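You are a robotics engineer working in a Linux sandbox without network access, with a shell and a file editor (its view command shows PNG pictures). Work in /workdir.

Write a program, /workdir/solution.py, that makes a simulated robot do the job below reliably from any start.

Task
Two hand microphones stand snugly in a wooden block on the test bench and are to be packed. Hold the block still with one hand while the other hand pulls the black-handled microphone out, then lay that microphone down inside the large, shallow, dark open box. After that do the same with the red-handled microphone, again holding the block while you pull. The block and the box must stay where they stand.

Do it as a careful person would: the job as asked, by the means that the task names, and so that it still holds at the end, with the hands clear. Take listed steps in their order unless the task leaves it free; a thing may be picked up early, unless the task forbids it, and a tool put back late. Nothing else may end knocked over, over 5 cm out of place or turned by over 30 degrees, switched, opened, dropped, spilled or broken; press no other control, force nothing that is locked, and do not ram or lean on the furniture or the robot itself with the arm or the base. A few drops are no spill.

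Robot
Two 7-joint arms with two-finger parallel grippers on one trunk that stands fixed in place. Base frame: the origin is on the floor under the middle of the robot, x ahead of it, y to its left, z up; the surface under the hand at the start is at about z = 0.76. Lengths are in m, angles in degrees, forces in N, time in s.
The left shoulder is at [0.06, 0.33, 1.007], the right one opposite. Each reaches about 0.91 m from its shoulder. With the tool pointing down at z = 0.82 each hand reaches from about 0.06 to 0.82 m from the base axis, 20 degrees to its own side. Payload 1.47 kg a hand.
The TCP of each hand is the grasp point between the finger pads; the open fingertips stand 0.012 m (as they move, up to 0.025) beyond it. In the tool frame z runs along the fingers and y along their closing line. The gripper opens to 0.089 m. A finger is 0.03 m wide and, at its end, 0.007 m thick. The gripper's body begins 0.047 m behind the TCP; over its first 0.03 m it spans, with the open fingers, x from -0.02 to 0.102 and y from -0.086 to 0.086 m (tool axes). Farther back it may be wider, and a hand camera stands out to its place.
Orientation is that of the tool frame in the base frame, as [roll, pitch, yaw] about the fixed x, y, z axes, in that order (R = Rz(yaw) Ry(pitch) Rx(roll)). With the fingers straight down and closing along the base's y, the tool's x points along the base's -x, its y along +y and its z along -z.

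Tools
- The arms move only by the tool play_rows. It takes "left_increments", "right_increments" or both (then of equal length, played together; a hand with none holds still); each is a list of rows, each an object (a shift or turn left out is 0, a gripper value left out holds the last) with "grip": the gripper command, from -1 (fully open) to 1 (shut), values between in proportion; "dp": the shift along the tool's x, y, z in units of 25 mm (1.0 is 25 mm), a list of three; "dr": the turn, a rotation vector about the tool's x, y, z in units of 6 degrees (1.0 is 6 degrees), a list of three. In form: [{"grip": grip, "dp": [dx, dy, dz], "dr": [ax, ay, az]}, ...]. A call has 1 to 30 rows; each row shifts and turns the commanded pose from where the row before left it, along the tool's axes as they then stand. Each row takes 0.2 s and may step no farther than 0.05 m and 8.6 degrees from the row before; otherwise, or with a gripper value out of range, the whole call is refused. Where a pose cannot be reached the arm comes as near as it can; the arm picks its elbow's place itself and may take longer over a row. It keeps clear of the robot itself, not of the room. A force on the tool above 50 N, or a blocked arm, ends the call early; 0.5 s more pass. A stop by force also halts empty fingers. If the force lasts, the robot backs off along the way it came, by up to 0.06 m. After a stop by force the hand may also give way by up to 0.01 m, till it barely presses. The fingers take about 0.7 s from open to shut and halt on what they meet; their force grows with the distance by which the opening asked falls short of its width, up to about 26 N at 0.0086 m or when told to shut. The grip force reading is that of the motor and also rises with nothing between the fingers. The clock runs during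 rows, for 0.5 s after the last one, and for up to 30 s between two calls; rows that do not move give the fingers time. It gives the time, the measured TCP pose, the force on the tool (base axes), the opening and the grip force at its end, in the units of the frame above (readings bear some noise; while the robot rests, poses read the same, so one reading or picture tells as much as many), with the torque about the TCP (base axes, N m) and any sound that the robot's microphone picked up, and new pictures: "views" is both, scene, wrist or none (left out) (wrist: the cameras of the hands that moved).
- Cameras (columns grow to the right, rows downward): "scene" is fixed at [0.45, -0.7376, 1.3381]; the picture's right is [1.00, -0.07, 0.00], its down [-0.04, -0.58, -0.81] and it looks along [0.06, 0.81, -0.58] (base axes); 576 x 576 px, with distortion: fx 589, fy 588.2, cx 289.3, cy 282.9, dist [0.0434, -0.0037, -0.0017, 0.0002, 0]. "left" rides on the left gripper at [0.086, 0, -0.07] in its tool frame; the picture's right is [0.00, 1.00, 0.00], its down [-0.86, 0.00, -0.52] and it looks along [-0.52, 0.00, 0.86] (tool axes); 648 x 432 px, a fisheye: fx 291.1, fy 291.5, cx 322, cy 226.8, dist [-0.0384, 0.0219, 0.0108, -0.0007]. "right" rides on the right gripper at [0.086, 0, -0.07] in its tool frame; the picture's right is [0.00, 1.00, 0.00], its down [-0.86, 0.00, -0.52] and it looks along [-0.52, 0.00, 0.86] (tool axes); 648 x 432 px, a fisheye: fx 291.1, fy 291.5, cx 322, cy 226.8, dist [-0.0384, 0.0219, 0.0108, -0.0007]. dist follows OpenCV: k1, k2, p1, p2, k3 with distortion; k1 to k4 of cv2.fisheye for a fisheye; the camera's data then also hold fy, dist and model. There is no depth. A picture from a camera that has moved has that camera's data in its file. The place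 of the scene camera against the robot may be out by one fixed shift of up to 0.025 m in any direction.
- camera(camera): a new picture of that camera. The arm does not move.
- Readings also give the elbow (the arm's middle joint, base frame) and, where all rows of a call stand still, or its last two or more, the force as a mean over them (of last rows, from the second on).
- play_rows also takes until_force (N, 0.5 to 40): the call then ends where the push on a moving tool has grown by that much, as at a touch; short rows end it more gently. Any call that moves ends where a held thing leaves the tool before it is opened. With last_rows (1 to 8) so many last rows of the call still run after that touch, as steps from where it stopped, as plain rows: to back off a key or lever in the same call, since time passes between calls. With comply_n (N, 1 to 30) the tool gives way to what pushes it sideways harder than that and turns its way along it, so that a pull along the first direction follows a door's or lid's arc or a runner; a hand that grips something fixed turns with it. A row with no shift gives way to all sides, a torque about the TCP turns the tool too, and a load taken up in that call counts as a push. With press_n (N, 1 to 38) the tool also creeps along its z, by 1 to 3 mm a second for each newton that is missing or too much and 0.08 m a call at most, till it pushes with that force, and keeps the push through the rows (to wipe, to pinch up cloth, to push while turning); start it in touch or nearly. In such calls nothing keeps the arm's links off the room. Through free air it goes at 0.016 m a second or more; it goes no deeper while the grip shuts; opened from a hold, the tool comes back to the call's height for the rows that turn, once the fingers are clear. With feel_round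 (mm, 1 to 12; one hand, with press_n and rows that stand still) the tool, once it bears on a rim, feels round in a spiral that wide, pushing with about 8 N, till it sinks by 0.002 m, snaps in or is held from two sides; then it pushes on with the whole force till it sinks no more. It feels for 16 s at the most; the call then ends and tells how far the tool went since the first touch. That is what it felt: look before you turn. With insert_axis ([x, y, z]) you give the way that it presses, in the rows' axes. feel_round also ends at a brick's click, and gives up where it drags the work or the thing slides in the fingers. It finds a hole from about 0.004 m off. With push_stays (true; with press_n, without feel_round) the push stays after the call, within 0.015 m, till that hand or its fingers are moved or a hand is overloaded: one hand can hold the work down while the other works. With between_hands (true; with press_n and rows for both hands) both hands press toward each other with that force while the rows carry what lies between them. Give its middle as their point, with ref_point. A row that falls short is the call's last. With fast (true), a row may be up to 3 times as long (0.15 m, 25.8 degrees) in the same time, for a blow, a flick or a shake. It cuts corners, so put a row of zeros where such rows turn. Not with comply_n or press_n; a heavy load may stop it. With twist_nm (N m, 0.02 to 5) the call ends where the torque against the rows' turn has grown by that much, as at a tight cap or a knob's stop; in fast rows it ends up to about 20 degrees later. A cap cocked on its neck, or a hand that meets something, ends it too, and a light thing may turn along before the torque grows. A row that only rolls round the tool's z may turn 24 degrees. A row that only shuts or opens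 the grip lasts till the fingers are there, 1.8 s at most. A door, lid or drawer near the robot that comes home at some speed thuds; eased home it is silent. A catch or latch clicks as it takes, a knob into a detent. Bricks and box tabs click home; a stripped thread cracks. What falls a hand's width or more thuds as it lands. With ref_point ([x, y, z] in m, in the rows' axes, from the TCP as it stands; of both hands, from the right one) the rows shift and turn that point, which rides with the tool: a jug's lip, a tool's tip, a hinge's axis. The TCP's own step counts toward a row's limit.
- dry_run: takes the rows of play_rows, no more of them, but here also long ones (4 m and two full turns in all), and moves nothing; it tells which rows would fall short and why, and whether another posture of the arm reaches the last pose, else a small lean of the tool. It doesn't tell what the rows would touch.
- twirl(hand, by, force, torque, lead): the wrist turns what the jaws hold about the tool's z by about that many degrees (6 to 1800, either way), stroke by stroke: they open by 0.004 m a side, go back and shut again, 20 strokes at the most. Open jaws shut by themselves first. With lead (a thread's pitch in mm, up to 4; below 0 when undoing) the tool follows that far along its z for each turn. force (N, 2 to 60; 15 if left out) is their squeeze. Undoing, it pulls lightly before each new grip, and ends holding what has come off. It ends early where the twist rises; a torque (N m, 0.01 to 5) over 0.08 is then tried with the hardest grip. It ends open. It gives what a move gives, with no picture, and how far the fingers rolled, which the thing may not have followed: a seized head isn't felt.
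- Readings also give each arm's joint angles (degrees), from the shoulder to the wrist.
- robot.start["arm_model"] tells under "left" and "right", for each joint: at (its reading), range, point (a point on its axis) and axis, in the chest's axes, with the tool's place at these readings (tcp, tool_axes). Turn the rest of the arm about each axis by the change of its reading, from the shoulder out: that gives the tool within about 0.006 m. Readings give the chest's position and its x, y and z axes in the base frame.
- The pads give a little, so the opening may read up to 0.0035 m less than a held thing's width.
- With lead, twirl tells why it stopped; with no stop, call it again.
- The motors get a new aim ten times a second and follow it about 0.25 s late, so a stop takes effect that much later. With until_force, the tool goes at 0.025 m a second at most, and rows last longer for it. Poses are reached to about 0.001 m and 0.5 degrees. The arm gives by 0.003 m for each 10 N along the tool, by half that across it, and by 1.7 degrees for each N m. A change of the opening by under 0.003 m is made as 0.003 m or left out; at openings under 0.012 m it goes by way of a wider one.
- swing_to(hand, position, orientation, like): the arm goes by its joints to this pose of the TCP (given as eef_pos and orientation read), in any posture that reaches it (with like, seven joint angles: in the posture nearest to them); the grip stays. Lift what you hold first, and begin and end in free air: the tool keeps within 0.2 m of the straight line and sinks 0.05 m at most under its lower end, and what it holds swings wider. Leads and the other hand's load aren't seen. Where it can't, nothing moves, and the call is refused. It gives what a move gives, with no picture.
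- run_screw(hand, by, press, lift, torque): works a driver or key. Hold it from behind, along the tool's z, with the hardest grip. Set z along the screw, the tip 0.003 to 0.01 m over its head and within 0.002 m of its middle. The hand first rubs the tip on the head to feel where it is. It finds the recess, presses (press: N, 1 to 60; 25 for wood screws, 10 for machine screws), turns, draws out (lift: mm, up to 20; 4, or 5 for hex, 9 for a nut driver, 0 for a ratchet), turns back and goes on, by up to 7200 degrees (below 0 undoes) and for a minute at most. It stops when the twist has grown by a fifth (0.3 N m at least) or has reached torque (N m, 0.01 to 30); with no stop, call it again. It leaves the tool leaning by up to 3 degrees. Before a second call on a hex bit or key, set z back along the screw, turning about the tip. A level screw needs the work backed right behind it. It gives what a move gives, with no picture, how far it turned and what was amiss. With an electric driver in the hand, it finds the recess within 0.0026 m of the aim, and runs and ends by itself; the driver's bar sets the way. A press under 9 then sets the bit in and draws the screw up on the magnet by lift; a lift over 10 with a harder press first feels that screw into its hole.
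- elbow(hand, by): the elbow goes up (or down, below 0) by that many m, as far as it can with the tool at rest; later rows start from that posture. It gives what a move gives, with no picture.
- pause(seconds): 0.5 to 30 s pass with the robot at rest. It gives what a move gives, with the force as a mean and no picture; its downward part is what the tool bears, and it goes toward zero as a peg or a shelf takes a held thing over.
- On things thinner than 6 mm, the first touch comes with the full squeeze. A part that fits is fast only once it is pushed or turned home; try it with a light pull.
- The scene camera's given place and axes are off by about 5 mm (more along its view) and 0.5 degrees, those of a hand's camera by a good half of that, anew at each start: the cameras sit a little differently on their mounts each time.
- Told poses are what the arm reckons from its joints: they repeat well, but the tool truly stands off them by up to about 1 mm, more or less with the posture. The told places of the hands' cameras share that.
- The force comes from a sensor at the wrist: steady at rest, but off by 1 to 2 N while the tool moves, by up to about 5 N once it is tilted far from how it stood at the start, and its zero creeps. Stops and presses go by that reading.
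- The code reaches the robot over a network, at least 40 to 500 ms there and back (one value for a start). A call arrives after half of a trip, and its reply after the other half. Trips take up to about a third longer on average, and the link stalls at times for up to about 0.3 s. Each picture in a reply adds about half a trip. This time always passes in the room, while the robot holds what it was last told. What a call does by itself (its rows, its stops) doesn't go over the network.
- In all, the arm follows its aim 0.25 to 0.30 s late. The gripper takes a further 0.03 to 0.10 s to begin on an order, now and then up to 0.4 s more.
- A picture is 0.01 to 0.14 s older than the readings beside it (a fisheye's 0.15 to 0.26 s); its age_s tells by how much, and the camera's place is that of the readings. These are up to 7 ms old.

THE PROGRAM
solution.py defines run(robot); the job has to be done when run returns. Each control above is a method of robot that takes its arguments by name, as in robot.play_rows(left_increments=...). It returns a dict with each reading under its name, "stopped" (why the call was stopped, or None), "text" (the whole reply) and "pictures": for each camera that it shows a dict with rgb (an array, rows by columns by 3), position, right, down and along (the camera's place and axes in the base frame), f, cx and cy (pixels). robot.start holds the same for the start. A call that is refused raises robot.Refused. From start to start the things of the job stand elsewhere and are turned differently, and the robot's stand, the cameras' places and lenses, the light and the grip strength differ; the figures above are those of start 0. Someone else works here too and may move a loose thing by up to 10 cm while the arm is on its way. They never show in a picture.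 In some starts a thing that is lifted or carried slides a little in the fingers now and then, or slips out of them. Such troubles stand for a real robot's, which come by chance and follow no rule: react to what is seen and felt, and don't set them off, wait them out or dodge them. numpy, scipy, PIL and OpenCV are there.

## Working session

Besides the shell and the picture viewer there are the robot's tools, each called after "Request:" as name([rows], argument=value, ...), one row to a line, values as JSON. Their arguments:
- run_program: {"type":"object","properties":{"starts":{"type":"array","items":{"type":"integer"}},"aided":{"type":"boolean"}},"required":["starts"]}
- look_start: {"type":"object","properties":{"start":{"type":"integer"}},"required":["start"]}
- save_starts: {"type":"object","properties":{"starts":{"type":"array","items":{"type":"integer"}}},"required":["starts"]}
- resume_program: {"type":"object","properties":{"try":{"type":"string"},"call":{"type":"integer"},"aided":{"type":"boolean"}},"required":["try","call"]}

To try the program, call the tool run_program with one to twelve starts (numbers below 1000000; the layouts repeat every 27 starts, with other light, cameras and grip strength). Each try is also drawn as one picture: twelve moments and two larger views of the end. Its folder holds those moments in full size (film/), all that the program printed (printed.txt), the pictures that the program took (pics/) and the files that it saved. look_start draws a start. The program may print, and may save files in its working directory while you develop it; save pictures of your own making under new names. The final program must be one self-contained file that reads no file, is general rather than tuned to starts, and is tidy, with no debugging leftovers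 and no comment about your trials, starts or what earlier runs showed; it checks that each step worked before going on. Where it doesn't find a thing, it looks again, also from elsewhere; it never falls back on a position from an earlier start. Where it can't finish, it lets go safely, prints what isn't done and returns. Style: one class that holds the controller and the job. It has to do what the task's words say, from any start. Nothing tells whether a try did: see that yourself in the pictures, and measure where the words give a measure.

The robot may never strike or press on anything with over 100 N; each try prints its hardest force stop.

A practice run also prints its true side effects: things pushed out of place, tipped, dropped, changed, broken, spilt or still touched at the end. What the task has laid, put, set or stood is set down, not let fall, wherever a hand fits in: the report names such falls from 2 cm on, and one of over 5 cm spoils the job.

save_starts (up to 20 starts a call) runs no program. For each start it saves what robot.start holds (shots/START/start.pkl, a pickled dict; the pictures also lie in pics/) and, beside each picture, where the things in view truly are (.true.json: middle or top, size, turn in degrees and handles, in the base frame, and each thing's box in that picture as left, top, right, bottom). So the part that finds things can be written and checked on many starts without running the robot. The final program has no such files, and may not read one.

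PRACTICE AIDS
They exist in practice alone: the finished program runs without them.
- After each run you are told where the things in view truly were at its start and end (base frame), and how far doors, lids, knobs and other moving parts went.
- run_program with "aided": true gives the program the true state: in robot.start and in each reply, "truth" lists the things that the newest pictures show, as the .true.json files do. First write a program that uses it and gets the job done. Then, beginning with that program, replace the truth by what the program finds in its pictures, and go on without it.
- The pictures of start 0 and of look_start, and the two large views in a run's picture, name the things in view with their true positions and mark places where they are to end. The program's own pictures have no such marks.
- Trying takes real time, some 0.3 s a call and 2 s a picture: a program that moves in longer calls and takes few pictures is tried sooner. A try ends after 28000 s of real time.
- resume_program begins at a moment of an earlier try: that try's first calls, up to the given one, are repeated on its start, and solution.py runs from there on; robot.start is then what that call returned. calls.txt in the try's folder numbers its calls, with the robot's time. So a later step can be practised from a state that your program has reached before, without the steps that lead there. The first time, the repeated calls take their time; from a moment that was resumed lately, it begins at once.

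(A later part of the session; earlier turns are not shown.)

```bash
cd /workdir; ls; wc -l src/*.py dev/*.py; cat src/head.py
```

```text
dev
pics
runs
shots
solution.py
src
start0
view
   66 src/aided.py
  131 src/head.py
  273 src/job.py
  209 src/vision.py
   15 dev/cam.py
    9 dev/common.py
   19 dev/data.py
   27 dev/e1.py
   31 dev/e2.py
   38 dev/e3.py
  100 dev/e4.py
   37 dev/fake.py
   34 dev/kin.py
   46 dev/kin2.py
   48 dev/lib.py
   15 dev/sheet.py
   26 dev/t1.py
   21 dev/t2.py
   16 dev/t3.py
    7 dev/t4.py
   26 dev/t_box.py
   33 dev/t_coarse.py
   46 dev/t_col.py
   28 dev/t_dim.py
   20 dev/t_fit.py
   22 dev/t_ik.py
   21 dev/t_plan.py
   18 dev/v.py
 1382 total
"""Packs two hand microphones from their wooden block into the shallow box.

Lengths are in metres, in the robot's base frame. A pose is a pair (position,
axes), with the tool's x, y and z axes as the columns of the second.
"""
import cv2
import numpy as np
from scipy.spatial.transform import Rotation

UP = np.array([0.0, 0.0, 1.0])
OTHER = {"left": "right", "right": "left", "black": "red", "red": "black"}

# The things of the job.
BENCH = 0.76
BLOCK = np.array([0.12, 0.07, 0.06])
BOX = np.array([0.292, 0.217, 0.036])
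BOX_WALL, BOX_FLOOR = 0.006, 0.003
SEAT = {"black": -0.03, "red": 0.03}  # along the block, from its middle
MIC_LENGTH, HEAD_RADIUS = 0.17, 0.024
HEAD_BALLS = (0.049, 0.063)  # the head spans two balls, this far up from the middle
STANDING, LYING = 0.097, 0.02  # height of a microphone's middle over its support
LYING_RISE = 4.5  # degrees: the head lies higher than the tail

# The hands.
FULL_OPENING = 0.089
FINGER_OUTLINE = np.array([  # as its camera sees it, from the pad's face
    [-0.015, 0.0, -0.02], [-0.015, 0.0, 0.011], [0.015, 0.0, 0.011], [0.015, 0.007, 0.012], [0.015, 0.007, -0.004]])
GRASP_ALONG, GRASP_DEPTH = 0.009, 0.012  # up from the middle; beyond the TCP
GRASP_PITCH = 25
TRAVEL_HEIGHT = 1.04
LEAST_EASE = 0.02
HAND_BALLS = np.array([  # centre in the tool frame, radius
    [0.0, 0.0, 0.0, 0.03], [0.0, 0.03, -0.06, 0.035], [0.0, -0.03, -0.06, 0.035],
    [0.086, 0.0, -0.07, 0.03], [0.0, 0.0, -0.13, 0.06], [0.0, 0.0, -0.22, 0.06]])


def unit(vector):
    return vector / np.linalg.norm(vector, axis=-1, keepdims=True)


def turn(rotation_vector):
    return Rotation.from_rotvec(rotation_vector).as_matrix()


def turn_between(a, b):
    return Rotation.from_matrix(b @ a.T).as_rotvec()


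def level(yaw):
    """The level unit vector (or vectors) at a yaw in radians."""
    return np.stack([np.cos(yaw), np.sin(yaw), np.zeros_like(yaw)], -1)


def tool_axes(along, ahead, pitch):
    """Tool axes that grasp a rod running along `along`, reaching in along `ahead`."""
    c, s = np.cos(np.radians(pitch)), np.sin(np.radians(pitch))
    x, z = c * along + s * ahead, c * ahead - s * along
    return np.column_stack([x, np.cross(z, x), z])


def shifted(pose, shift):
    return pose[0] + shift, pose[1]


def backed(pose, distance, height=None):
    """The pose drawn back along its fingers, and brought to a height if one is given."""
    position = pose[0] - distance * pose[1][:, 2]
    if height is not None:
        position[2] = height
    return position, pose[1]


def waypoints(path, step=0.02, angle=5):
    """Evenly spaced poses along a path of poses, without its first."""
    poses = []
    for (p, r), (q, s) in zip(path, path[1:]):
        rotation = turn_between(r, s)
        count = int(np.ceil(max(np.linalg.norm(q - p) / step, np.degrees(np.linalg.norm(rotation)) / angle, 1)))
        poses += [(p + t * (q - p), turn(t * rotation) @ r) for t in np.arange(1, count + 1) / count]
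    return poses


def grip_for(opening):
    return float(np.clip(1 - 2 * opening / FULL_OPENING, -1, 1))


def forward(arm, joints):
    """Tool positions, tool axes, joint places and Jacobians for rows of joint angles."""
    axes, shift = np.eye(3)[None], np.zeros((len(joints), 3))
    places, spins = [], []
    for i, (point, axis) in enumerate(zip(arm["point"], unit(arm["axis"]))):
        places.append(axes @ point + shift)
        axes = axes @ turn((joints[:, i, None] - np.radians(arm["at"][i])) * axis)
        spins.append(axes @ axis)
        shift = places[-1] - axes @ point
    tcp, places, spins = axes @ arm["tcp"] + shift, np.stack(places, 1), np.stack(spins, 1)
    jacobian = np.concatenate([np.cross(spins, tcp[:, None] - places), 0.2 * spins], 2)
    return tcp, axes @ arm["tool_axes"].T, places, jacobian.transpose(0, 2, 1)


def reach(arm, joints, pose, steps=3):
    """Moves postures to a pose by the least joint motion, as the arm does.

    Also gives each posture's ease: how far it is from a stretched or locked arm,
    from the joints' ends and from the bench. It is 0 where the pose is missed.
    """
    low, high = np.radians(arm["range"]).T
    for step in range(steps + 1):
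        tcp, axes, places, jacobian = forward(arm, joints)
        spin = Rotation.from_matrix(pose[1] @ axes.transpose(0, 2, 1)).as_rotvec()
        error = np.hstack([pose[0] - tcp, 0.2 * spin])
        miss = np.linalg.norm(error, axis=1)
        if step < steps:
            back = jacobian.transpose(0, 2, 1)
            damping = (1e-5 + 0.05 * miss ** 2)[:, None, None] * np.eye(6)
            change = (back @ np.linalg.solve(jacobian @ back + damping, error[..., None]))[..., 0]
            change /= np.maximum(1, np.abs(change).max(1, keepdims=True) / 0.3)
            joints = np.clip(joints + change, low, high)
    ease = np.minimum.reduce([np.linalg.svd(jacobian, compute_uv=False)[:, -1],
                              0.2 * np.minimum(joints - low, high - joints).min(1),
                              places[:, 3:5, 2].min(1) - BENCH - 0.1])
    return joints, np.where(miss < 1e-3, ease, 0)


def follow(arm, joints, path):
    """The postures at the end of a path, and the least ease that each had on the way."""
    ease = np.ones(len(joints))
    for pose in waypoints(path):
        joints, now = reach(arm, joints, pose)
        ease = np.minimum(ease, now)
    return joints, ease
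```

```bash
cd /workdir; cat src/job.py
```

```text
class Packer:
    """The controller of both arms, and the job."""

    def __init__(self, robot):
        self.robot = robot
        self.state = robot.start
        chest = np.array(robot.start["chest position"])
        self.arms = {}
        for hand in ("left", "right"):
            arm = {key: np.array(value) for key, value in robot.start["arm_model"][hand].items()}
            self.arms[hand] = dict(arm, point=arm["point"] + chest, tcp=arm["tcp"] + chest)
        self.block = self.box = None  # x, y, yaw
        self.standing = ["black", "red"]
        self.lying = {}  # colour: x, y, yaw

    # ------------------------------------------------------------------ moving

    def call(self, control, **arguments):
        reply = getattr(self.robot, control)(**arguments)
        if "left_eef_pos" in reply:
            self.state = reply
        return reply

    def pose(self, hand):
        axes = Rotation.from_euler("xyz", self.state[hand + "_orientation"], degrees=True).as_matrix()
        return np.array(self.state[hand + "_eef_pos"]), axes

    def joints(self, hand):
        return np.radians([self.state[hand + "_joint angles"]])

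    def play(self, hand, rows, **options):
        """Plays rows, and tells why they were stopped, if they were."""
        for first in range(0, len(rows), 30):
            reply = self.call("play_rows", **{hand + "_increments": rows[first:first + 30]}, **options)
            if reply["stopped"]:
                return reply["stopped"]
        return None

    def rows(self, hand, path, step):
        poses = [self.pose(hand)] + waypoints([self.pose(hand), *path], step)
        return [{"dp": (r.T @ (q - p) / 0.025).tolist(), "dr": (np.degrees(r.T @ turn_between(r, s)) / 6).tolist()}
                for (p, r), (q, s) in zip(poses, poses[1:])]

    def move(self, hand, *path, step=0.025, **options):
        """Moves the tool in straight lines through the poses, and checks that it arrived."""
        stopped = self.play(hand, self.rows(hand, path, step), **options)
        if stopped:
            raise RuntimeError(stopped)
        if np.linalg.norm(self.pose(hand)[0] - path[-1][0]) > 0.006:
            raise RuntimeError(f"the {hand} hand fell short of its goal")

    def touch(self, hand, depth, force):
        """Lowers the tool gently by at most that depth, till it meets something."""
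        goal = shifted(self.pose(hand), -depth * UP)
        stopped = self.play(hand, self.rows(hand, [goal], 0.003), until_force=force)
        if not stopped or "force" not in stopped:
            raise RuntimeError(stopped or f"the {hand} hand met nothing under it")

    def grip(self, hand, opening):
        self.play(hand, [{"grip": grip_for(opening)}])
        return self.state[hand + "_opening"]

    def postures(self, hand, path, endings=()):
        """Postures to begin a path in, the best first, with their ease over the path and its best ending."""
        arm, now = self.arms[hand], self.joints(hand)
        seeds = np.random.default_rng(0).uniform(*np.radians(arm["range"]).T * 0.8, (200, 7))
        joints, ease = reach(arm, np.vstack([now, seeds]), path[0], 40)
        for t in np.linspace(0.1, 0.9, 9):
            tcp, axes, places, _ = forward(arm, now + t * (joints - now))
            lowest = (tcp[:, 2, None] + axes[:, 2] @ HAND_BALLS[:, :3].T - HAND_BALLS[:, 3]).min(1)
            ease[np.minimum(lowest, places[:, 3:5, 2].min(1) - 0.05) < BENCH + 0.19] = 0
        joints = joints[ease > LEAST_EASE]
        if not len(joints):
            return []
        last, ease = follow(arm, joints, path)
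        if endings:
            ease = np.minimum(ease, np.max([follow(arm, last, [path[-1], *end])[1] for end in endings], 0))
        merit = np.minimum(ease, 0.06) - 0.004 * np.linalg.norm(joints - now, axis=1)
        return [joints[i] for i in np.argsort(-merit) if ease[i] > LEAST_EASE]

    def swing(self, hand, pose, postures):
        """Swings the arm through free air to a pose, in the first of the postures that it can take."""
        orientation = Rotation.from_matrix(pose[1]).as_euler("xyz", degrees=True).tolist()
        for posture in postures[:20]:
            try:
                reply = self.call("swing_to", hand=hand, position=pose[0].tolist(), orientation=orientation,
                                  like=np.degrees(posture).tolist())
            except self.robot.Refused:
                continue
            if reply["stopped"]:
                raise RuntimeError(reply["stopped"])
            return
        raise RuntimeError(f"the {hand} arm finds no way to its next place")

    def rise(self, hand):
        """Brings the tool to travelling height, drawing it towards its shoulder if it must."""
        pose, arm = self.pose(hand), self.arms[hand]
        if pose[0][2] > TRAVEL_HEIGHT - 0.05:
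            return
        inward = unit((arm["point"][0] - pose[0]) * [1, 1, 0])
        goals = [shifted(pose, (TRAVEL_HEIGHT - 0.02 - pose[0][2]) * UP + by * inward) for by in (0, 0.05, 0.1)]
        self.move(hand, max(goals, key=lambda goal: min(follow(arm, self.joints(hand), [pose, goal])[1][0], 0.04)))

    def park(self, hand):
        """Takes the hand out of the other's way, to its own side."""
        side = 1 if hand == "left" else -1
        pose = np.array([0.42, 0.5 * side, 1.08]), tool_axes(UP, level(0.0), 50)
        if np.linalg.norm(self.pose(hand)[0] - pose[0]) > 0.02:
            self.rise(hand)
            self.swing(hand, pose, self.postures(hand, [pose]))

    def clears_block(self, path):
        """Whether a hand with a microphone in it keeps off the block and what stands in it."""
        axis = tool_axes(UP, level(0.0), GRASP_PITCH)[2]
        mic = [[*(GRASP_DEPTH * UP + along * axis), radius] for along, radius in ((-0.085, 0.013), (0.055, 0.025))]
        balls = np.vstack([HAND_BALLS, mic])
        top = STANDING + MIC_LENGTH / 2 if self.standing else BLOCK[2]
        for position, axes in waypoints(path):
            local = (position + balls[:, :3] @ axes.T - [*self.block[:2], BENCH]) @ turn(self.block[2] * UP)
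            gaps = np.linalg.norm(np.maximum(np.abs(local) - [*BLOCK[:2] / 2, top], 0), axis=1)
            if (gaps < balls[:, 3]).any():
                return False
        return True

    # ------------------------------------------------------------------ pulling

    def pull_poses(self, colour, way):
        """The holding hand's path to the block, and the pulling hand's path to the microphone and out."""
        holder, clamps, skew = way
        side = 1 if holder == "left" else -1
        middle, along = np.array([*self.block[:2], BENCH]), level(self.block[2])
        away = np.cross(UP, along)
        away *= np.sign(away @ middle)
        inward = side * np.cross(away, UP)
        if clamps:
            hold = middle - 0.055 * inward + 0.045 * UP, tool_axes(UP, inward, 20)
            near = shifted(backed(hold, 0.06), 0.02 * UP)
        else:
            axes = tool_axes(UP, turn(-side * np.radians(20) * UP) @ away, 25)
            corner = middle - 0.046 * inward - 0.026 * away + BLOCK[2] * UP
            hold = corner + axes @ [0.015, 0, -0.0245], axes
            near = shifted(backed(hold, 0.08), 0.02 * UP)
        ahead = turn(side * np.radians(skew) * UP) @ away
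        handle = middle + SEAT[colour] * along + (STANDING + GRASP_ALONG) * UP
        grasp = backed((handle, tool_axes(UP, ahead, GRASP_PITCH)), GRASP_DEPTH)
        lifted = shifted(grasp, 0.065 * UP)
        return ([backed(hold, 0.12, TRAVEL_HEIGHT), near, hold],
                [backed(grasp, 0.14, TRAVEL_HEIGHT), backed(grasp, 0.07), grasp, lifted, shifted(lifted, -0.08 * ahead)])

    def get_ready(self, colour):
        """Chooses which hand holds the block and how, and brings both hands before it."""
        ways = [(holder, True, skew) for holder in ("left", "right") for skew in (0, 10)]
        ways += [(holder, False, 60) for holder in ("right", "left")]
        for way in ways:
            holder, puller = way[0], OTHER[way[0]]
            holding, pulling = self.pull_poses(colour, way)
            holds = self.postures(holder, holding)
            pulls = holds and self.postures(puller, pulling, self.lay_paths(pulling[-1], colour))
            if pulls:
                self.swing(holder, holding[0], holds)
                self.swing(puller, pulling[0], pulls)
                return way
        raise RuntimeError("the block is out of the hands' reach")

    def hold_block(self, colour, way):
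        holder, clamps, _ = way
        self.move(holder, self.pull_poses(colour, way)[0][1])
        self.check_block(holder, OTHER[holder])
        hold = self.pull_poses(colour, way)[0][2]
        if clamps:
            self.move(holder, backed(hold, 0.05))
            self.move(holder, hold, until_force=6)
            if abs(self.grip(holder, 0) - BLOCK[1]) > 0.006:
                raise RuntimeError("the block is not between the fingers")
        else:
            self.grip(holder, 0)
            self.move(holder, shifted(hold, 0.012 * UP))
            self.touch(holder, 0.022, 4)
            self.play(holder, [{}] * 8, press_n=12, comply_n=3, push_stays=True, insert_axis=(-hold[1][2]).tolist())
            if np.linalg.norm(self.pose(holder)[0] - hold[0]) > 0.01:
                raise RuntimeError("the fingers did not come to rest on the block")

    def leave_block(self, way):
        holder, clamps, _ = way
        if clamps:
            self.grip(holder, FULL_OPENING)
        else:
            self.play(holder, self.rows(holder, [shifted(self.pose(holder), 0.03 * UP)], 0.01))
        self.move(holder, backed(self.pose(holder), 0.08))
        self.grip(holder, FULL_OPENING)
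        self.rise(holder)

    def pull(self, colour):
        """Pulls a microphone out while the other hand holds the block, and tells how that was held."""
        way = self.get_ready(colour)
        hand = OTHER[way[0]]
        self.check_block("left", "right")
        self.hold_block(colour, way)
        self.move(hand, self.pull_poses(colour, way)[1][1])
        self.check_block(hand)
        _, near, grasp, lifted, clear = self.pull_poses(colour, way)[1]
        self.grip(hand, 0.047)
        self.move(hand, near)
        self.move(hand, grasp, until_force=8)
        self.grip(hand, 0)
        self.check_held(hand)
        self.move(hand, lifted, step=0.008)
        self.check_held(hand)
        self.standing.remove(colour)
        self.move(hand, clear, step=0.02)
        return way

    def check_held(self, hand):
        if not 0.02 < self.state[hand + "_opening"] < 0.05:
            raise RuntimeError(f"no microphone is in the {hand} hand")

    # ------------------------------------------------------------------ laying

    def lay_paths(self, start, colour):
        """Ways from a pose to the microphone's place in the box: over it, and down in it."""
        middle, along = np.array([*self.box[:2], BENCH + BOX_FLOOR + LYING]), level(self.box[2])
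        across = np.cross(UP, along)
        side = np.sign(across @ middle)
        if OTHER[colour] in self.lying:
            side = -np.sign(across[:2] @ (self.lying[OTHER[colour]][:2] - middle[:2]))
        paths = []
        for lean in (0, -10, 10, -20, 20):
            for head in (along, -along):
                axes = turn(np.radians(lean) * head) @ tool_axes(head, -UP, GRASP_PITCH - LYING_RISE)
                down = backed((middle + 0.04 * side * across + GRASP_ALONG * head, axes), GRASP_DEPTH)
                path = [shifted(down, 0.1 * UP), down]
                if self.clears_block([start, *path]):
                    paths.append(path)
        return paths

    def best_lay_path(self, hand, colour):
        start, best = self.pose(hand), (0, None)
        for path in self.lay_paths(start, colour):
            ease = follow(self.arms[hand], self.joints(hand), [start, *path])[1][0]
            lean = abs(path[0][1][2, 1])
            merit = min(ease, 0.05) + 0.1 - 0.05 * lean - 0.01 * np.linalg.norm(turn_between(start[1], path[0][1]))
            if ease > LEAST_EASE / 2 and merit > best[0]:
                best = merit, path
        if best[1] is None:
            raise RuntimeError("the box is out of the hand's reach")
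        return best[1]

    def lay(self, hand, colour):
        self.move(hand, self.best_lay_path(hand, colour)[0], step=0.02)
        self.check_box(hand)
        over, down = self.best_lay_path(hand, colour)
        self.move(hand, over, shifted(down, 0.03 * UP), step=0.02)
        self.check_held(hand)
        self.touch(hand, 0.04, 2.5)
        self.grip(hand, 0.052)
        self.move(hand, over, step=0.02)
        self.grip(hand, FULL_OPENING)
        self.find_lying(colour, hand)
        self.rise(hand)

    def run(self):
        self.survey()
        for colour in ("black", "red"):
            way = self.pull(colour)
            holder, clamps, _ = way
            if holder == "right":
                self.leave_block(way)
                self.park(holder)
            self.lay(OTHER[holder], colour)
            if holder == "left":
                self.leave_block(way)
```

```bash
cd /workdir; cat src/vision.py; cat src/aided.py
```

```text
def ramp(value, zero, one):
    return np.clip((value - zero) / (one - zero), 0, 1)


def blur(image, sigma):
    return cv2.GaussianBlur(image, (0, 0), sigma)


def lattice(*ranges):
    return np.stack(np.meshgrid(*ranges, indexing="ij"), -1).reshape(-1, len(ranges))


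def project(view, points):
    """The pixels (column, row) at which a picture shows points."""
    x, y, z = np.moveaxis((points - view["position"]) @ view["axes"], -1, 0).astype(np.float32)
    k = [float(value) for value in view["dist"]]
    if view["model"] == "fisheye":
        r = np.hypot(x, y) + 1e-9
        angle = np.minimum(np.arctan2(r, z), 1.5)
        r2 = angle * angle
        scale = angle / r * (1 + r2 * (k[0] + r2 * (k[1] + r2 * (k[2] + r2 * k[3]))))
        a, b = x * scale, y * scale
    else:
        x, y = x / np.maximum(z, 1e-3), y / np.maximum(z, 1e-3)
        r2 = np.minimum(x * x + y * y, 1.5)
        scale = 1 + r2 * (k[0] + r2 * (k[1] + r2 * k[4]))
        a = x * scale + 2 * k[2] * x * y + k[3] * (r2 + 2 * x * x)
        b = y * scale + 2 * k[3] * x * y + k[2] * (r2 + 2 * y * y)
    return np.stack([view["f"] * a + view["cx"], view["fy"] * b + view["cy"]], -1)


def sample(image, pixels):
    """A map's values at pixels; NaN outside the picture."""
    flat = pixels.reshape(-1, 2).astype(np.float32)
    padded = np.resize(flat, (len(flat) // 1024 + 1, 1024, 2))
    values = cv2.remap(image, padded, None, cv2.INTER_LINEAR, borderValue=np.nan)
    return values.ravel()[:len(flat)].reshape(pixels.shape[:-1])


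def share(view, look, points):
    """How much of each set of points (the last but one axis) has that look; unseen points have none."""
    return np.nan_to_num(sample(view[look], project(view, points))).mean(-1)


def make_view(picture):
    """A picture's camera, with maps of how its pixels look.

    Red, black, wood, grey and mesh run from 0 to 1, for searching. Redness,
    darkness and paleness step by 1 or more at a thing's edge, for fitting.
    """
    view = {key: picture[key] for key in ("model", "dist", "f", "fy", "cx", "cy")}
    view["position"] = np.array(picture["position"], float)
    view["axes"] = np.column_stack([picture["right"], picture["down"], picture["along"]])
    rgb = blur(picture["rgb"].astype(np.float32), 0.7)
    light, logs = rgb.mean(2), np.log(rgb + 4)
    redder, yellower = logs[..., 0] - logs[..., 1], logs[..., 1] - logs[..., 2]
    redness, warmth = redder - 0.5 * np.abs(yellower), redder + yellower
    red = ramp(redness, 0.22, 0.42)
    plain = ramp(blur(np.abs(redder) + np.abs(yellower), 1), 0.34, 0.2)
    grain = np.log(picture["rgb"].mean(2).astype(np.float32) + 25)
    speckle = np.sqrt(np.abs(cv2.cornerMinEigenVal(blur(grain, 0.8), 9)))
    maps = {"red": red, "black": ramp(light, 75, 40) * (1 - red),
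            "wood": ramp(warmth, 0.16, 0.3) * ramp(light, 35, 60) * (1 - red),
            "grey": plain * ramp(light, 190, 150), "mesh": plain * ramp(speckle, 0.015, 0.045),
            "redness": 4 * redness, "darkness": -3 * np.log(light + 10), "paleness": -4 * warmth}
    rows, columns = np.indices(light.shape)
    blind = np.hypot(columns - view["cx"], rows - view["cy"]) > 1.11 * view["f"]
    view.update({name: np.where(blind, np.nan, image).astype(np.float32) for name, image in maps.items()})
    return view


def mic_at(spot, standing):
    """The middle and the axis (towards the head) of microphones at spots (x, y, yaw)."""
    middle = spot * [1, 1, 0] + (BENCH + (STANDING if standing else LYING + BOX_FLOOR)) * UP
    rise = np.radians(90 if standing else LYING_RISE)
    return middle, np.cos(rise) * level(spot[..., 2]) + np.sin(rise) * UP


def seat_of(block, colour):
    return block + SEAT[colour] * level(block[..., 2])


def handle_radius(along):
    return np.interp(along, [-0.06, 0.03], [0.0105, 0.017])


def mic_likeness(view, spots, colour, standing):
    """How well a picture bears out a microphone at each spot: up to 1."""
    middle, axis = (part[:, None] for part in mic_at(spots, standing))
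    along = np.linspace(-0.028, 0.0, 3)[:, None] if standing else np.linspace(-0.07, 0.01, 4)[:, None]
    head = middle + 0.057 * axis
    ray = unit(head - view["position"])
    side = unit(np.cross(axis, ray))
    spine, flank = middle + along * axis, (handle_radius(along) + 0.009) * side
    handle = share(view, colour, spine) - 0.25 * (share(view, colour, spine + flank) + share(view, colour, spine - flank))
    angles = np.radians([-110, -55, 0, 55, 110, 180])[:, None]
    spokes = np.cos(angles) * np.cross(ray, side) + np.sin(angles) * side
    mesh = share(view, "mesh", head + 0.014 * spokes) - 0.5 * share(view, "mesh", head + 0.036 * spokes[:, :5])
    return 0.5 * np.minimum(handle, mesh) + 0.25 * (handle + mesh)


def box_likeness(view, spots):
    """How well a picture bears out the box at each spot: grey within, wood around."""
    inner = lattice([-0.125, -0.06, 0, 0.06, 0.125], [-0.088, 0, 0.088])
    outer = np.vstack([lattice([-0.11, 0, 0.11], [-0.135, 0.135]), lattice([-0.172, 0.172], [-0.07, 0.07])])
    along = level(spots[:, None, 2])
    middle = spots[:, None] * [1, 1, 0] + (BENCH + BOX[2] / 2) * UP
    inner, outer = (middle + part[:, :1] * along + part[:, 1:] * np.cross(UP, along) for part in (inner, outer))
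    within = share(view, "grey", inner) - share(view, "wood", inner)
    return 0.5 * (within + share(view, "wood", outer) - 0.5 * share(view, "grey", outer))


def line_edge(view, a, b, inside, count=10):
    """Points along a straight edge, and for each the way out from the inside as the camera sees it."""
    points = np.linspace(a, b, count + 2)[1:-1]
    outward = unit(np.cross(b - a, points - view["position"]))
    return points, outward * np.sign((outward * (points - inside)).sum(1, keepdims=True))


def cuboid_edges(view, spot, size):
    """The seen edges of a cuboid on the bench, each with whether it is part of the outline."""
    axes, middle = turn(spot[2] * UP), np.array([*spot[:2], BENCH + size[2] / 2])
    eye, edges = (view["position"] - middle) @ axes, []
    for i, j, k in ((0, 1, 2), (1, 2, 0), (2, 0, 1)):
        for s, t in lattice([-1, 1], [-1, 1]):
            faces = int(s * eye[j] > size[j] / 2) + int(t * eye[k] > size[k] / 2)
            centre = middle + (s * size[j] * axes[:, j] + t * size[k] * axes[:, k]) / 2
            half = size[i] * axes[:, i] / 2
            if faces:
                edges.append((*line_edge(view, centre - half, centre + half, middle, 3 + int(100 * size[i])), faces == 1))
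    return edges


def mic_edges(view, spot, colour, standing):
    """A microphone's outline, as (points, ways out, map that steps down there)."""
    middle, axis = mic_at(spot, standing)
    ray = unit(middle + 0.057 * axis - view["position"])
    side = unit(np.cross(axis, ray))
    along = np.tile(np.linspace(-0.035 if standing else -0.075, 0.025, 14), 2)[:, None]
    sides = np.repeat([side, -side], 14, 0)
    angles = np.radians(np.linspace(-125, 125, 26))[:, None]
    spokes = np.cos(angles) * np.cross(ray, side) + np.sin(angles) * side
    head = middle + np.where(np.cos(angles) > 0, HEAD_BALLS[1], HEAD_BALLS[0]) * axis + HEAD_RADIUS * spokes
    return [(middle + along * axis + handle_radius(along) * sides, sides, "redness" if colour == "red" else "darkness"),
            (head, spokes, "paleness" if standing else "mesh")]


def block_edges(view, block, colours):
    """The seen edges of the block and of the microphones that stand in it."""
    edges = [(points, outward, None) for points, outward, _ in cuboid_edges(view, block, BLOCK - 0.001)]
    balls = []
    for colour in colours:
        edges += mic_edges(view, seat_of(block, colour), colour, True)
        middle, axis = mic_at(seat_of(block, colour), True)
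        balls += [(middle + along * axis, HEAD_RADIUS) for along in HEAD_BALLS]
        balls += [(middle + along * axis, handle_radius(along)) for along in np.linspace(-0.03, 0.02, 6)]
    seen = []
    for points, outward, look in edges:
        rays, keep = unit(points - view["position"]), np.ones(len(points), bool)
        for centre, radius in balls:
            gap = np.linalg.norm(np.cross(rays, centre - view["position"]), axis=1)
            keep &= (gap > radius - 0.002) | (((centre - points) * rays).sum(1) > 0)
        seen.append((points[keep], outward[keep], look))
    return seen


def box_edges(view, box):
    return [(points, outward, "paleness") for points, outward, outline in cuboid_edges(view, box, BOX) if outline]


def finger_edges(view, pose, opening):
    edges = []
    for side in (-1, 1):
        corners = pose[0] + (FINGER_OUTLINE + [0, opening / 2, 0]) * [1, side, 1] @ pose[1].T
        edges += [(*line_edge(view, a, b, corners.mean(0)), "darkness") for a, b in zip(corners, corners[1:])]
    return edges


def fit(views, edges_in, pivot, span):
    """The shift (x, y, z) and the turn about a pivot, within a span, that lay edges best on the pictures.

    Also gives how strongly the edges show there, from 0 to 1.
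    """
    best, edges = np.zeros(4), [(view, *edge) for view in views for edge in edges_in(view) if len(edge[0])]
    for scale, width in ((1, 3), (0.3, 2), (0.08, 1.5)):
        moves = best + lattice(*[np.linspace(-s, s, 13) * scale if s else [0] for s in span])
        turns, shifts = turn(moves[:, 3:] * UP).transpose(0, 2, 1), moves[:, None, :3]
        scores, count = 0, 0
        for view, points, outward, look in edges:
            way_out = width * unit(project(view, points + 0.001 * outward) - project(view, points))
            pixels, image = project(view, (points - pivot) @ turns + pivot + shifts), view[look or "darkness"]
            step = sample(image, pixels - way_out) - sample(image, pixels + way_out)
            count = count + np.isfinite(step).sum(1)
            step = np.nan_to_num(step if look else np.abs(step))
            scores = scores + (step / (1 + np.abs(step))).sum(1)
        best = moves[np.argmax(scores)]
    return best, scores.max() / max(count[np.argmax(scores)], 30)


def fit_spot(views, edges_at, spot, span, angle, pivot=None):
    """A thing's spot (x, y, yaw) near a first guess, and how strongly its edges show."""
    for scale in (1, 0.25):
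        about = (spot if pivot is None else pivot(spot)) * [1, 1, 0]
        spans = scale * np.array([span, span, 0, np.radians(angle)])
        move, strength = fit(views, lambda view: edges_at(view, spot), about, spans)
        spot = turn(move[3] * UP) @ (spot - about) + about + [move[0], move[1], move[3]]
    return spot, strength


import pickle, time, traceback
_log = open('log.txt', 'w')
def log(*a): _log.write(' '.join(map(str, a)) + '\n'); _log.flush()
np.set_printoptions(precision=4, suppress=True, linewidth=200)
class Logged(Packer):
    n = 0; known = {}; prev = {}; hand_prev = {}
    def call(s, control, **k):
        t0 = time.process_time()
        try: o = Packer.call(s, control, **k)
        except s.robot.Refused as e:
            log('!!REFUSED', control, str(e)[:200]); raise
        h = k.get('hand') or k.get('camera') or ('left' if 'left_increments' in k else 'right')
        st = s.state
        who = '/'.join(f.name for f in traceback.extract_stack()[-6:-1] if f.name not in ('call', 'play', 'run', '<module>'))
        if h in OTHER and control != 'camera':
            log(f"t={st['time']} {control} {who} {h} p={st[h+'_eef_pos']} F={st[h+'_wrist_force']} T={st[h+'_wrist_torque']} w={st[h+'_opening']} q={st[h+'_joint angles']}", o['stopped'] or '')
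            if control == 'swing_to': log('   like', np.round(k['like']), 'off', np.abs(np.array(k['like']) - st[h + '_joint angles']).max().round(1))
            for l in o['text'].split('\n'):
                if not l.startswith(('left_', 'right_', 'chest', 'time', 'left joints', 'right joints', 'stopped')): log('    #', l[:200])
        if o.get('pictures'):
            s.n += 1; o['who'] = who; o['standing'] = list(s.standing); pickle.dump(o, open(f'o{s.n:02d}.pkl', 'wb'))
            log(f"t={o.get('time')} picture {s.n} {who} {h}")
        s.note(o)
        return o
    def note(s, o):
        for t in o.get('truth', []):
            n = t['name']
            if 'top' in t: continue
            s.known[n] = t
            v = np.r_[t['centre'], t.get('yaw', 0) / 1000]
            if 'hand mic' not in n:
                if n in s.prev and np.abs(v - s.prev[n]).max() > .004: log('!!MOVED', n, s.prev[n], v, 't', s.state['time'])
                s.prev[n] = v
                continue
            for h in ('left', 'right'):
                p, R = s.pose(h); l = R.T @ (np.array(t['centre']) - p)
                if .02 < s.state[h + '_opening'] < .045 and np.linalg.norm(l) < .07:
                    tilt = t['tilt'] - np.degrees(np.arccos((R @ [np.cos(.436), 0, -np.sin(.436)])[2]))
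                    l = np.r_[l, tilt / 1000]
                    if n not in s.hand_prev: s.hand_prev[n] = l; log('   inhand', n[:5], l)
                    elif np.abs(l - s.hand_prev[n]).max() > .004: log('!!SLID', n[:5], s.hand_prev[n], l, 't', s.state['time']); s.hand_prev[n] = l
    def true(s, name):
        t = s.known[name]; return np.array([*t['centre'][:2], np.radians(t['yaw'])])
class Aided(Logged):
    def survey(s):
        s.note(s.robot.start); s.n = -1
        s.block, s.box = s.true('microphone block'), s.true('flat gift box')
        s.n = 0; pickle.dump(s.robot.start, open('o00.pkl', 'wb'))
    def check_block(s, *hands):
        for h in hands: s.call('camera', camera=h)
        s.block, s.box = s.true('microphone block'), s.true('flat gift box')
    def check_box(s, h):
        s.call('camera', camera=h); s.call('camera', camera='scene'); s.box = s.true('flat gift box')
    def find_lying(s, colour, h):
        s.call('camera', camera=h); s.lying[colour] = s.true(colour + ' hand microphone')


def run(robot):
    job = Aided(robot)
    try: job.run()
    except Exception as e:
        log('!!FAILED', traceback.format_exc()); print('FAILED', e)
        job.call('pause', seconds=1)
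        for c in ('scene', 'left', 'right'): job.call('camera', camera=c)
```

```bash
cd /workdir; cat dev/data.py dev/v.py dev/t_coarse.py dev/t_box.py dev/fake.py dev/sheet.py
```

```text
import pickle,glob,os,sys,numpy as np
sys.path.insert(0,'/workdir/dev')
from common import load,truth
def T_of(things):
    T={}
    for t in things:
        if 'top' not in t: T[t['name']]=t
    return T
def xyyaw(t): return np.array([*t['centre'][:2],np.radians(t['yaw'])])
def starts(n=40):
    for s in range(n):
        S=load(s);T=truth(s)
        yield s,S,T
def run(d):
    "replies with pictures of a run, with the truth known up to then"
    K={}
    for f in sorted(glob.glob(d+'/o*.pkl')):
        o=pickle.load(open(f,'rb'));now=T_of(o.get('truth',[]));K.update(now)
        yield int(f[-6:-4]),o,dict(K),now
import sys;sys.path.insert(0,'/workdir/dev')
from data import *;from sheet import sheet
exec(open('/workdir/src/head.py').read()+open('/workdir/src/vision.py').read())
np.set_printoptions(precision=3,suppress=True,linewidth=200)
def pic(d,i):
    o=pickle.load(open(f'/workdir/runs/{d}/o{i:02d}.pkl','rb'));return list(o['pictures'].values())[0]
def pose_of(o,h): return np.array(o[h+'_eef_pos']),Rotation.from_euler('xyz',o[h+'_orientation'],degrees=True).as_matrix()
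def calib(S,h):
    v=make_view(S['pictures'][h]);P=pose_of(S,h)
    m,q=fit([v],lambda v:finger_edges(v,P,S[h+'_opening']),P[0],[.008,.008,.008,0])
    return -m[:3]@v['axes'],q
def cview(p,off):
    v=make_view(p);v['position']=v['position']+v['axes']@off;return v
def draw(rgb,v,edges,z=2):
    im=cv2.resize((255*(rgb/255.)**.7).astype(np.uint8),None,fx=z,fy=z,interpolation=cv2.INTER_CUBIC)
    for pts,out,look in edges:
        for uv in project(v,pts): cv2.circle(im,tuple(np.round(uv*z+(z-1)/2).astype(int)),1,(0,255,0) if look else (0,255,255),-1)
    return im
from v import *
import time
G=lattice(np.arange(.25,1.1,.006),np.arange(-.7,.7,.006),[0.])
def search(views,cols):
    L=lambda spots,c:np.array([mic_likeness(v,spots,c,True) for v in views])
    red=L(G,'red').sum(0)
    if len(cols)==1:
        i=red.argmax();far=np.linalg.norm(G-G[i],axis=1)>.04
        j=np.where(far,red,-9).argmax()
        return G[i],L(G[i:i+1],'red').max(),L(G[j:j+1],'red').max()
    top=np.argsort(-red)[:400];yaws=np.radians(np.arange(0,360,6))
    B=(G[top,None]+np.outer(yaws,UP)-SEAT['red']*level(yaws)).reshape(-1,3)
    sc=np.repeat(red[top],len(yaws))+L(seat_of(B,'black'),'black').sum(0)
    i=sc.argmax();far=np.linalg.norm((B-B[i])[:,:2],axis=1)>.04;j=np.where(far,sc,-9).argmax()
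    f=lambda i:np.mean([L(seat_of(B[i:i+1],c),c).max() for c in cols])
    return B[i],f(i),f(j) if far.any() else 0
E={}
def add(k,name,views,cols,b):
    t=time.time();s,q,q2=search(views,cols)
    e=s-(b if len(cols)==2 else seat_of(b,'red'));ey=np.degrees((e[2]+np.pi)%(2*np.pi)-np.pi) if len(cols)==2 else 0
    E.setdefault(k,[]).append([np.linalg.norm(e[:2])*1000,abs(ey),q,q2,time.time()-t])
    if np.linalg.norm(e[:2])>.045 or abs(ey)>25:print('BAD',k,name,s,b,q,q2)
for s,S,T in starts(): add('scene',s,[make_view(S['pictures']['scene'])],['black','red'],xyyaw(T['microphone block']))
for d in sorted(glob.glob('/workdir/runs/008_*')):
    R=list(run(d));S=R[0][1];off={h:calib(S,h)[0] for h in('left','right')}
    by={i:(o,K) for i,o,K,now in R}
    add('scene',d,[make_view(S['pictures']['scene'])],['black','red'],xyyaw(R[0][2]['microphone block']))
    for grp in ((1,2),(3,4),(5,),(9,10),(11,12),(13,)):
        if grp[-1] not in by or 'check_block' not in by[grp[-1]][0]['who']: continue
        o,K=by[grp[-1]]
        add(grp,d,[cview(p,off[c]) for i in grp for c,p in by[i][0]['pictures'].items()],o['standing'],xyyaw(K['microphone block']))
for k,v in E.items():
    v=np.array(v);print(k,len(v),'med',np.median(v,0),'max',v.max(0)[:4],'minq',np.sort(v[:,2])[:3])
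from v import *
import time
G=lattice(np.arange(.2,1.0,.02),np.arange(-.6,.6,.02),np.radians(np.arange(0,180,10)))
E={};ims=[]
def add(k,name,views,b,fitv,rgb):
    t=time.time();L=np.array([box_likeness(v,G) for v in views]);sc=L.sum(0);i=sc.argmax()
    j=np.where(np.linalg.norm((G-G[i])[:,:2],axis=1)>.1,sc,-9).argmax()
    s,q=fit_spot(fitv,box_edges,G[i],.04,12)
    er=lambda s:[np.linalg.norm((s-b)[:2])*1000,abs(np.degrees((s[2]-b[2]+np.pi/2)%np.pi-np.pi/2))]
    E.setdefault(k,[]).append([*er(G[i]),*er(s),L[:,i].max(),L[:,j].max(),q,time.time()-t])
    if er(s)[0]>10 or er(s)[1]>4:print('BAD',k,name,s,b,np.array(E[k][-1]));ims.append((draw(rgb,fitv[0],box_edges(fitv[0],s),1),str(name)[-8:]))
def start(name,S,b):
    off={h:calib(S,h)[0] for h in('left','right')};off['scene']=np.zeros(3)
    V={c:cview(p,off[c]) for c,p in S['pictures'].items()}
    add('start',name,list(V.values()),b,[V['right'],V['left']],S['pictures']['right']['rgb']);return off
for s,S,T in starts(): start(s,S,xyyaw(T['flat gift box']))
for d in sorted(glob.glob('/workdir/runs/008_*')):
    R=list(run(d));b=xyyaw(R[0][2]['flat gift box']);off=start(d,R[0][1],b)
    by={i:(o,K) for i,o,K,now in R}
    for grp in ((6,7),(14,15),(6,),(14,),(8,),(16,)):
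        if grp[-1] not in by or 'lay' not in by[grp[-1]][0]['who']: continue
        P=[(c,p) for i in grp for c,p in by[i][0]['pictures'].items()];V=[cview(p,off[c]) for c,p in P]
        add(grp,d,V,b,V[:1],P[0][1]['rgb'])
for k,v in E.items():
    v=np.array(v);print(k,len(v),'med',np.median(v,0),'\n    max',v.max(0)[:6],'min',v.min(0)[4:7])
if ims: sheet(ims[:9],3,'/workdir/view/sheet.png')
"offline kinematic stand-in for the robot, to test planning"
import sys,os,time,importlib.util,numpy as np
sys.path.insert(0,'/workdir/dev')
from common import load,truth
from scipy.spatial.transform import Rotation
os.makedirs('/tmp/fake',exist_ok=True);os.chdir('/tmp/fake')
ns={};exec(open('/workdir/src/head.py').read()+open('/workdir/src/job.py').read(),ns);globals().update({k:v for k,v in ns.items() if not k.startswith('__')})
class Fake(Packer):
    def __init__(s,st,dblock=(0,0,0),dbox=(0,0,0)):
        class R: start=load(st);Refused=KeyError
        Packer.__init__(s,R);s.state=dict(s.state);T=truth(st)
        f=lambda n:np.array([*T[n]['centre'][:2],np.radians(T[n]['yaw'])])
        s.block,s.box=f('microphone block')+dblock,f('flat gift box')+dbox;s.out=[];s.low=1
    def set(s,h,q):
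        p,R,P,_=forward(s.arms[h],q);s.state[h+'_eef_pos']=p[0];s.state[h+'_orientation']=Rotation.from_matrix(R[0]).as_euler('xyz',degrees=True);s.state[h+'_joint angles']=np.degrees(q[0])
    def move(s,h,*path,**k):
        q,e=follow(s.arms[h],s.joints(h),[s.pose(h),*path]);s.set(h,q);s.low=min(s.low,e[0])
        if e[0]<=0: raise RuntimeError('short '+sys._getframe(1).f_code.co_name)
    def swing(s,h,pose,P):
        if not P: raise RuntimeError('no posture')
        s.out.append(h[0]+str(np.degrees(P[0]).round().astype(int).tolist()).replace(' ',''));s.set(h,P[0][None])
    def grip(s,h,w): return .07
    def touch(s,h,d,f): s.move(h,shifted(s.pose(h),-(d-.01)*UP))
    def play(s,*a,**k): pass
    def check_held(s,h): pass
    def survey(s): pass
    def check_block(s,*a): pass
    def check_box(s,*a): s.out.append('lean%d'%round(np.degrees(np.arcsin(s.pose(a[0])[1][2,1]))))
    def find_lying(s,c,h): s.lying[c]=s.pose(h)[0]
    def get_ready(s,c):
        w=Packer.get_ready(s,c);s.out.append(str(w).replace(' ',''));return w
if __name__=='__main__':
    for st in map(int,sys.argv[1:]):
        f=Fake(st);t=time.time()
        try:f.run()
        except RuntimeError as e:f.out.append('FAIL '+str(e))
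        print(st,round(time.time()-t),'ease %.3f'%f.low,*f.out,flush=True)
import sys,pickle,glob,numpy as np,cv2
def sheet(ims,cols,out,w=648,h=432):
    T=[]
    for im,label in ims:
        s=min(w/im.shape[1],h/im.shape[0]);im=cv2.resize(im,None,fx=s,fy=s,interpolation=cv2.INTER_AREA if s<1 else cv2.INTER_CUBIC)
        t=np.zeros((h,w,3),np.uint8);t[:im.shape[0],:im.shape[1]]=im[:h,:w]
        cv2.putText(t,label,(4,16),0,.5,(255,255,0),1);T.append(t)
    while len(T)%cols:T.append(np.zeros_like(T[0]))
    cv2.imwrite(out,np.vstack([np.hstack(T[i:i+cols]) for i in range(0,len(T),cols)])[...,::-1])
if __name__=='__main__':
    run=sys.argv[1];ims=[]
    for i in map(int,sys.argv[2].split(',')):
        o=pickle.load(open(f'runs/{run}/o{i:02d}.pkl','rb'))
        for c,p in o['pictures'].items(): ims.append((p['rgb'],f'{i} {c}'))
    sheet(ims,3,'view/sheet.png')
```

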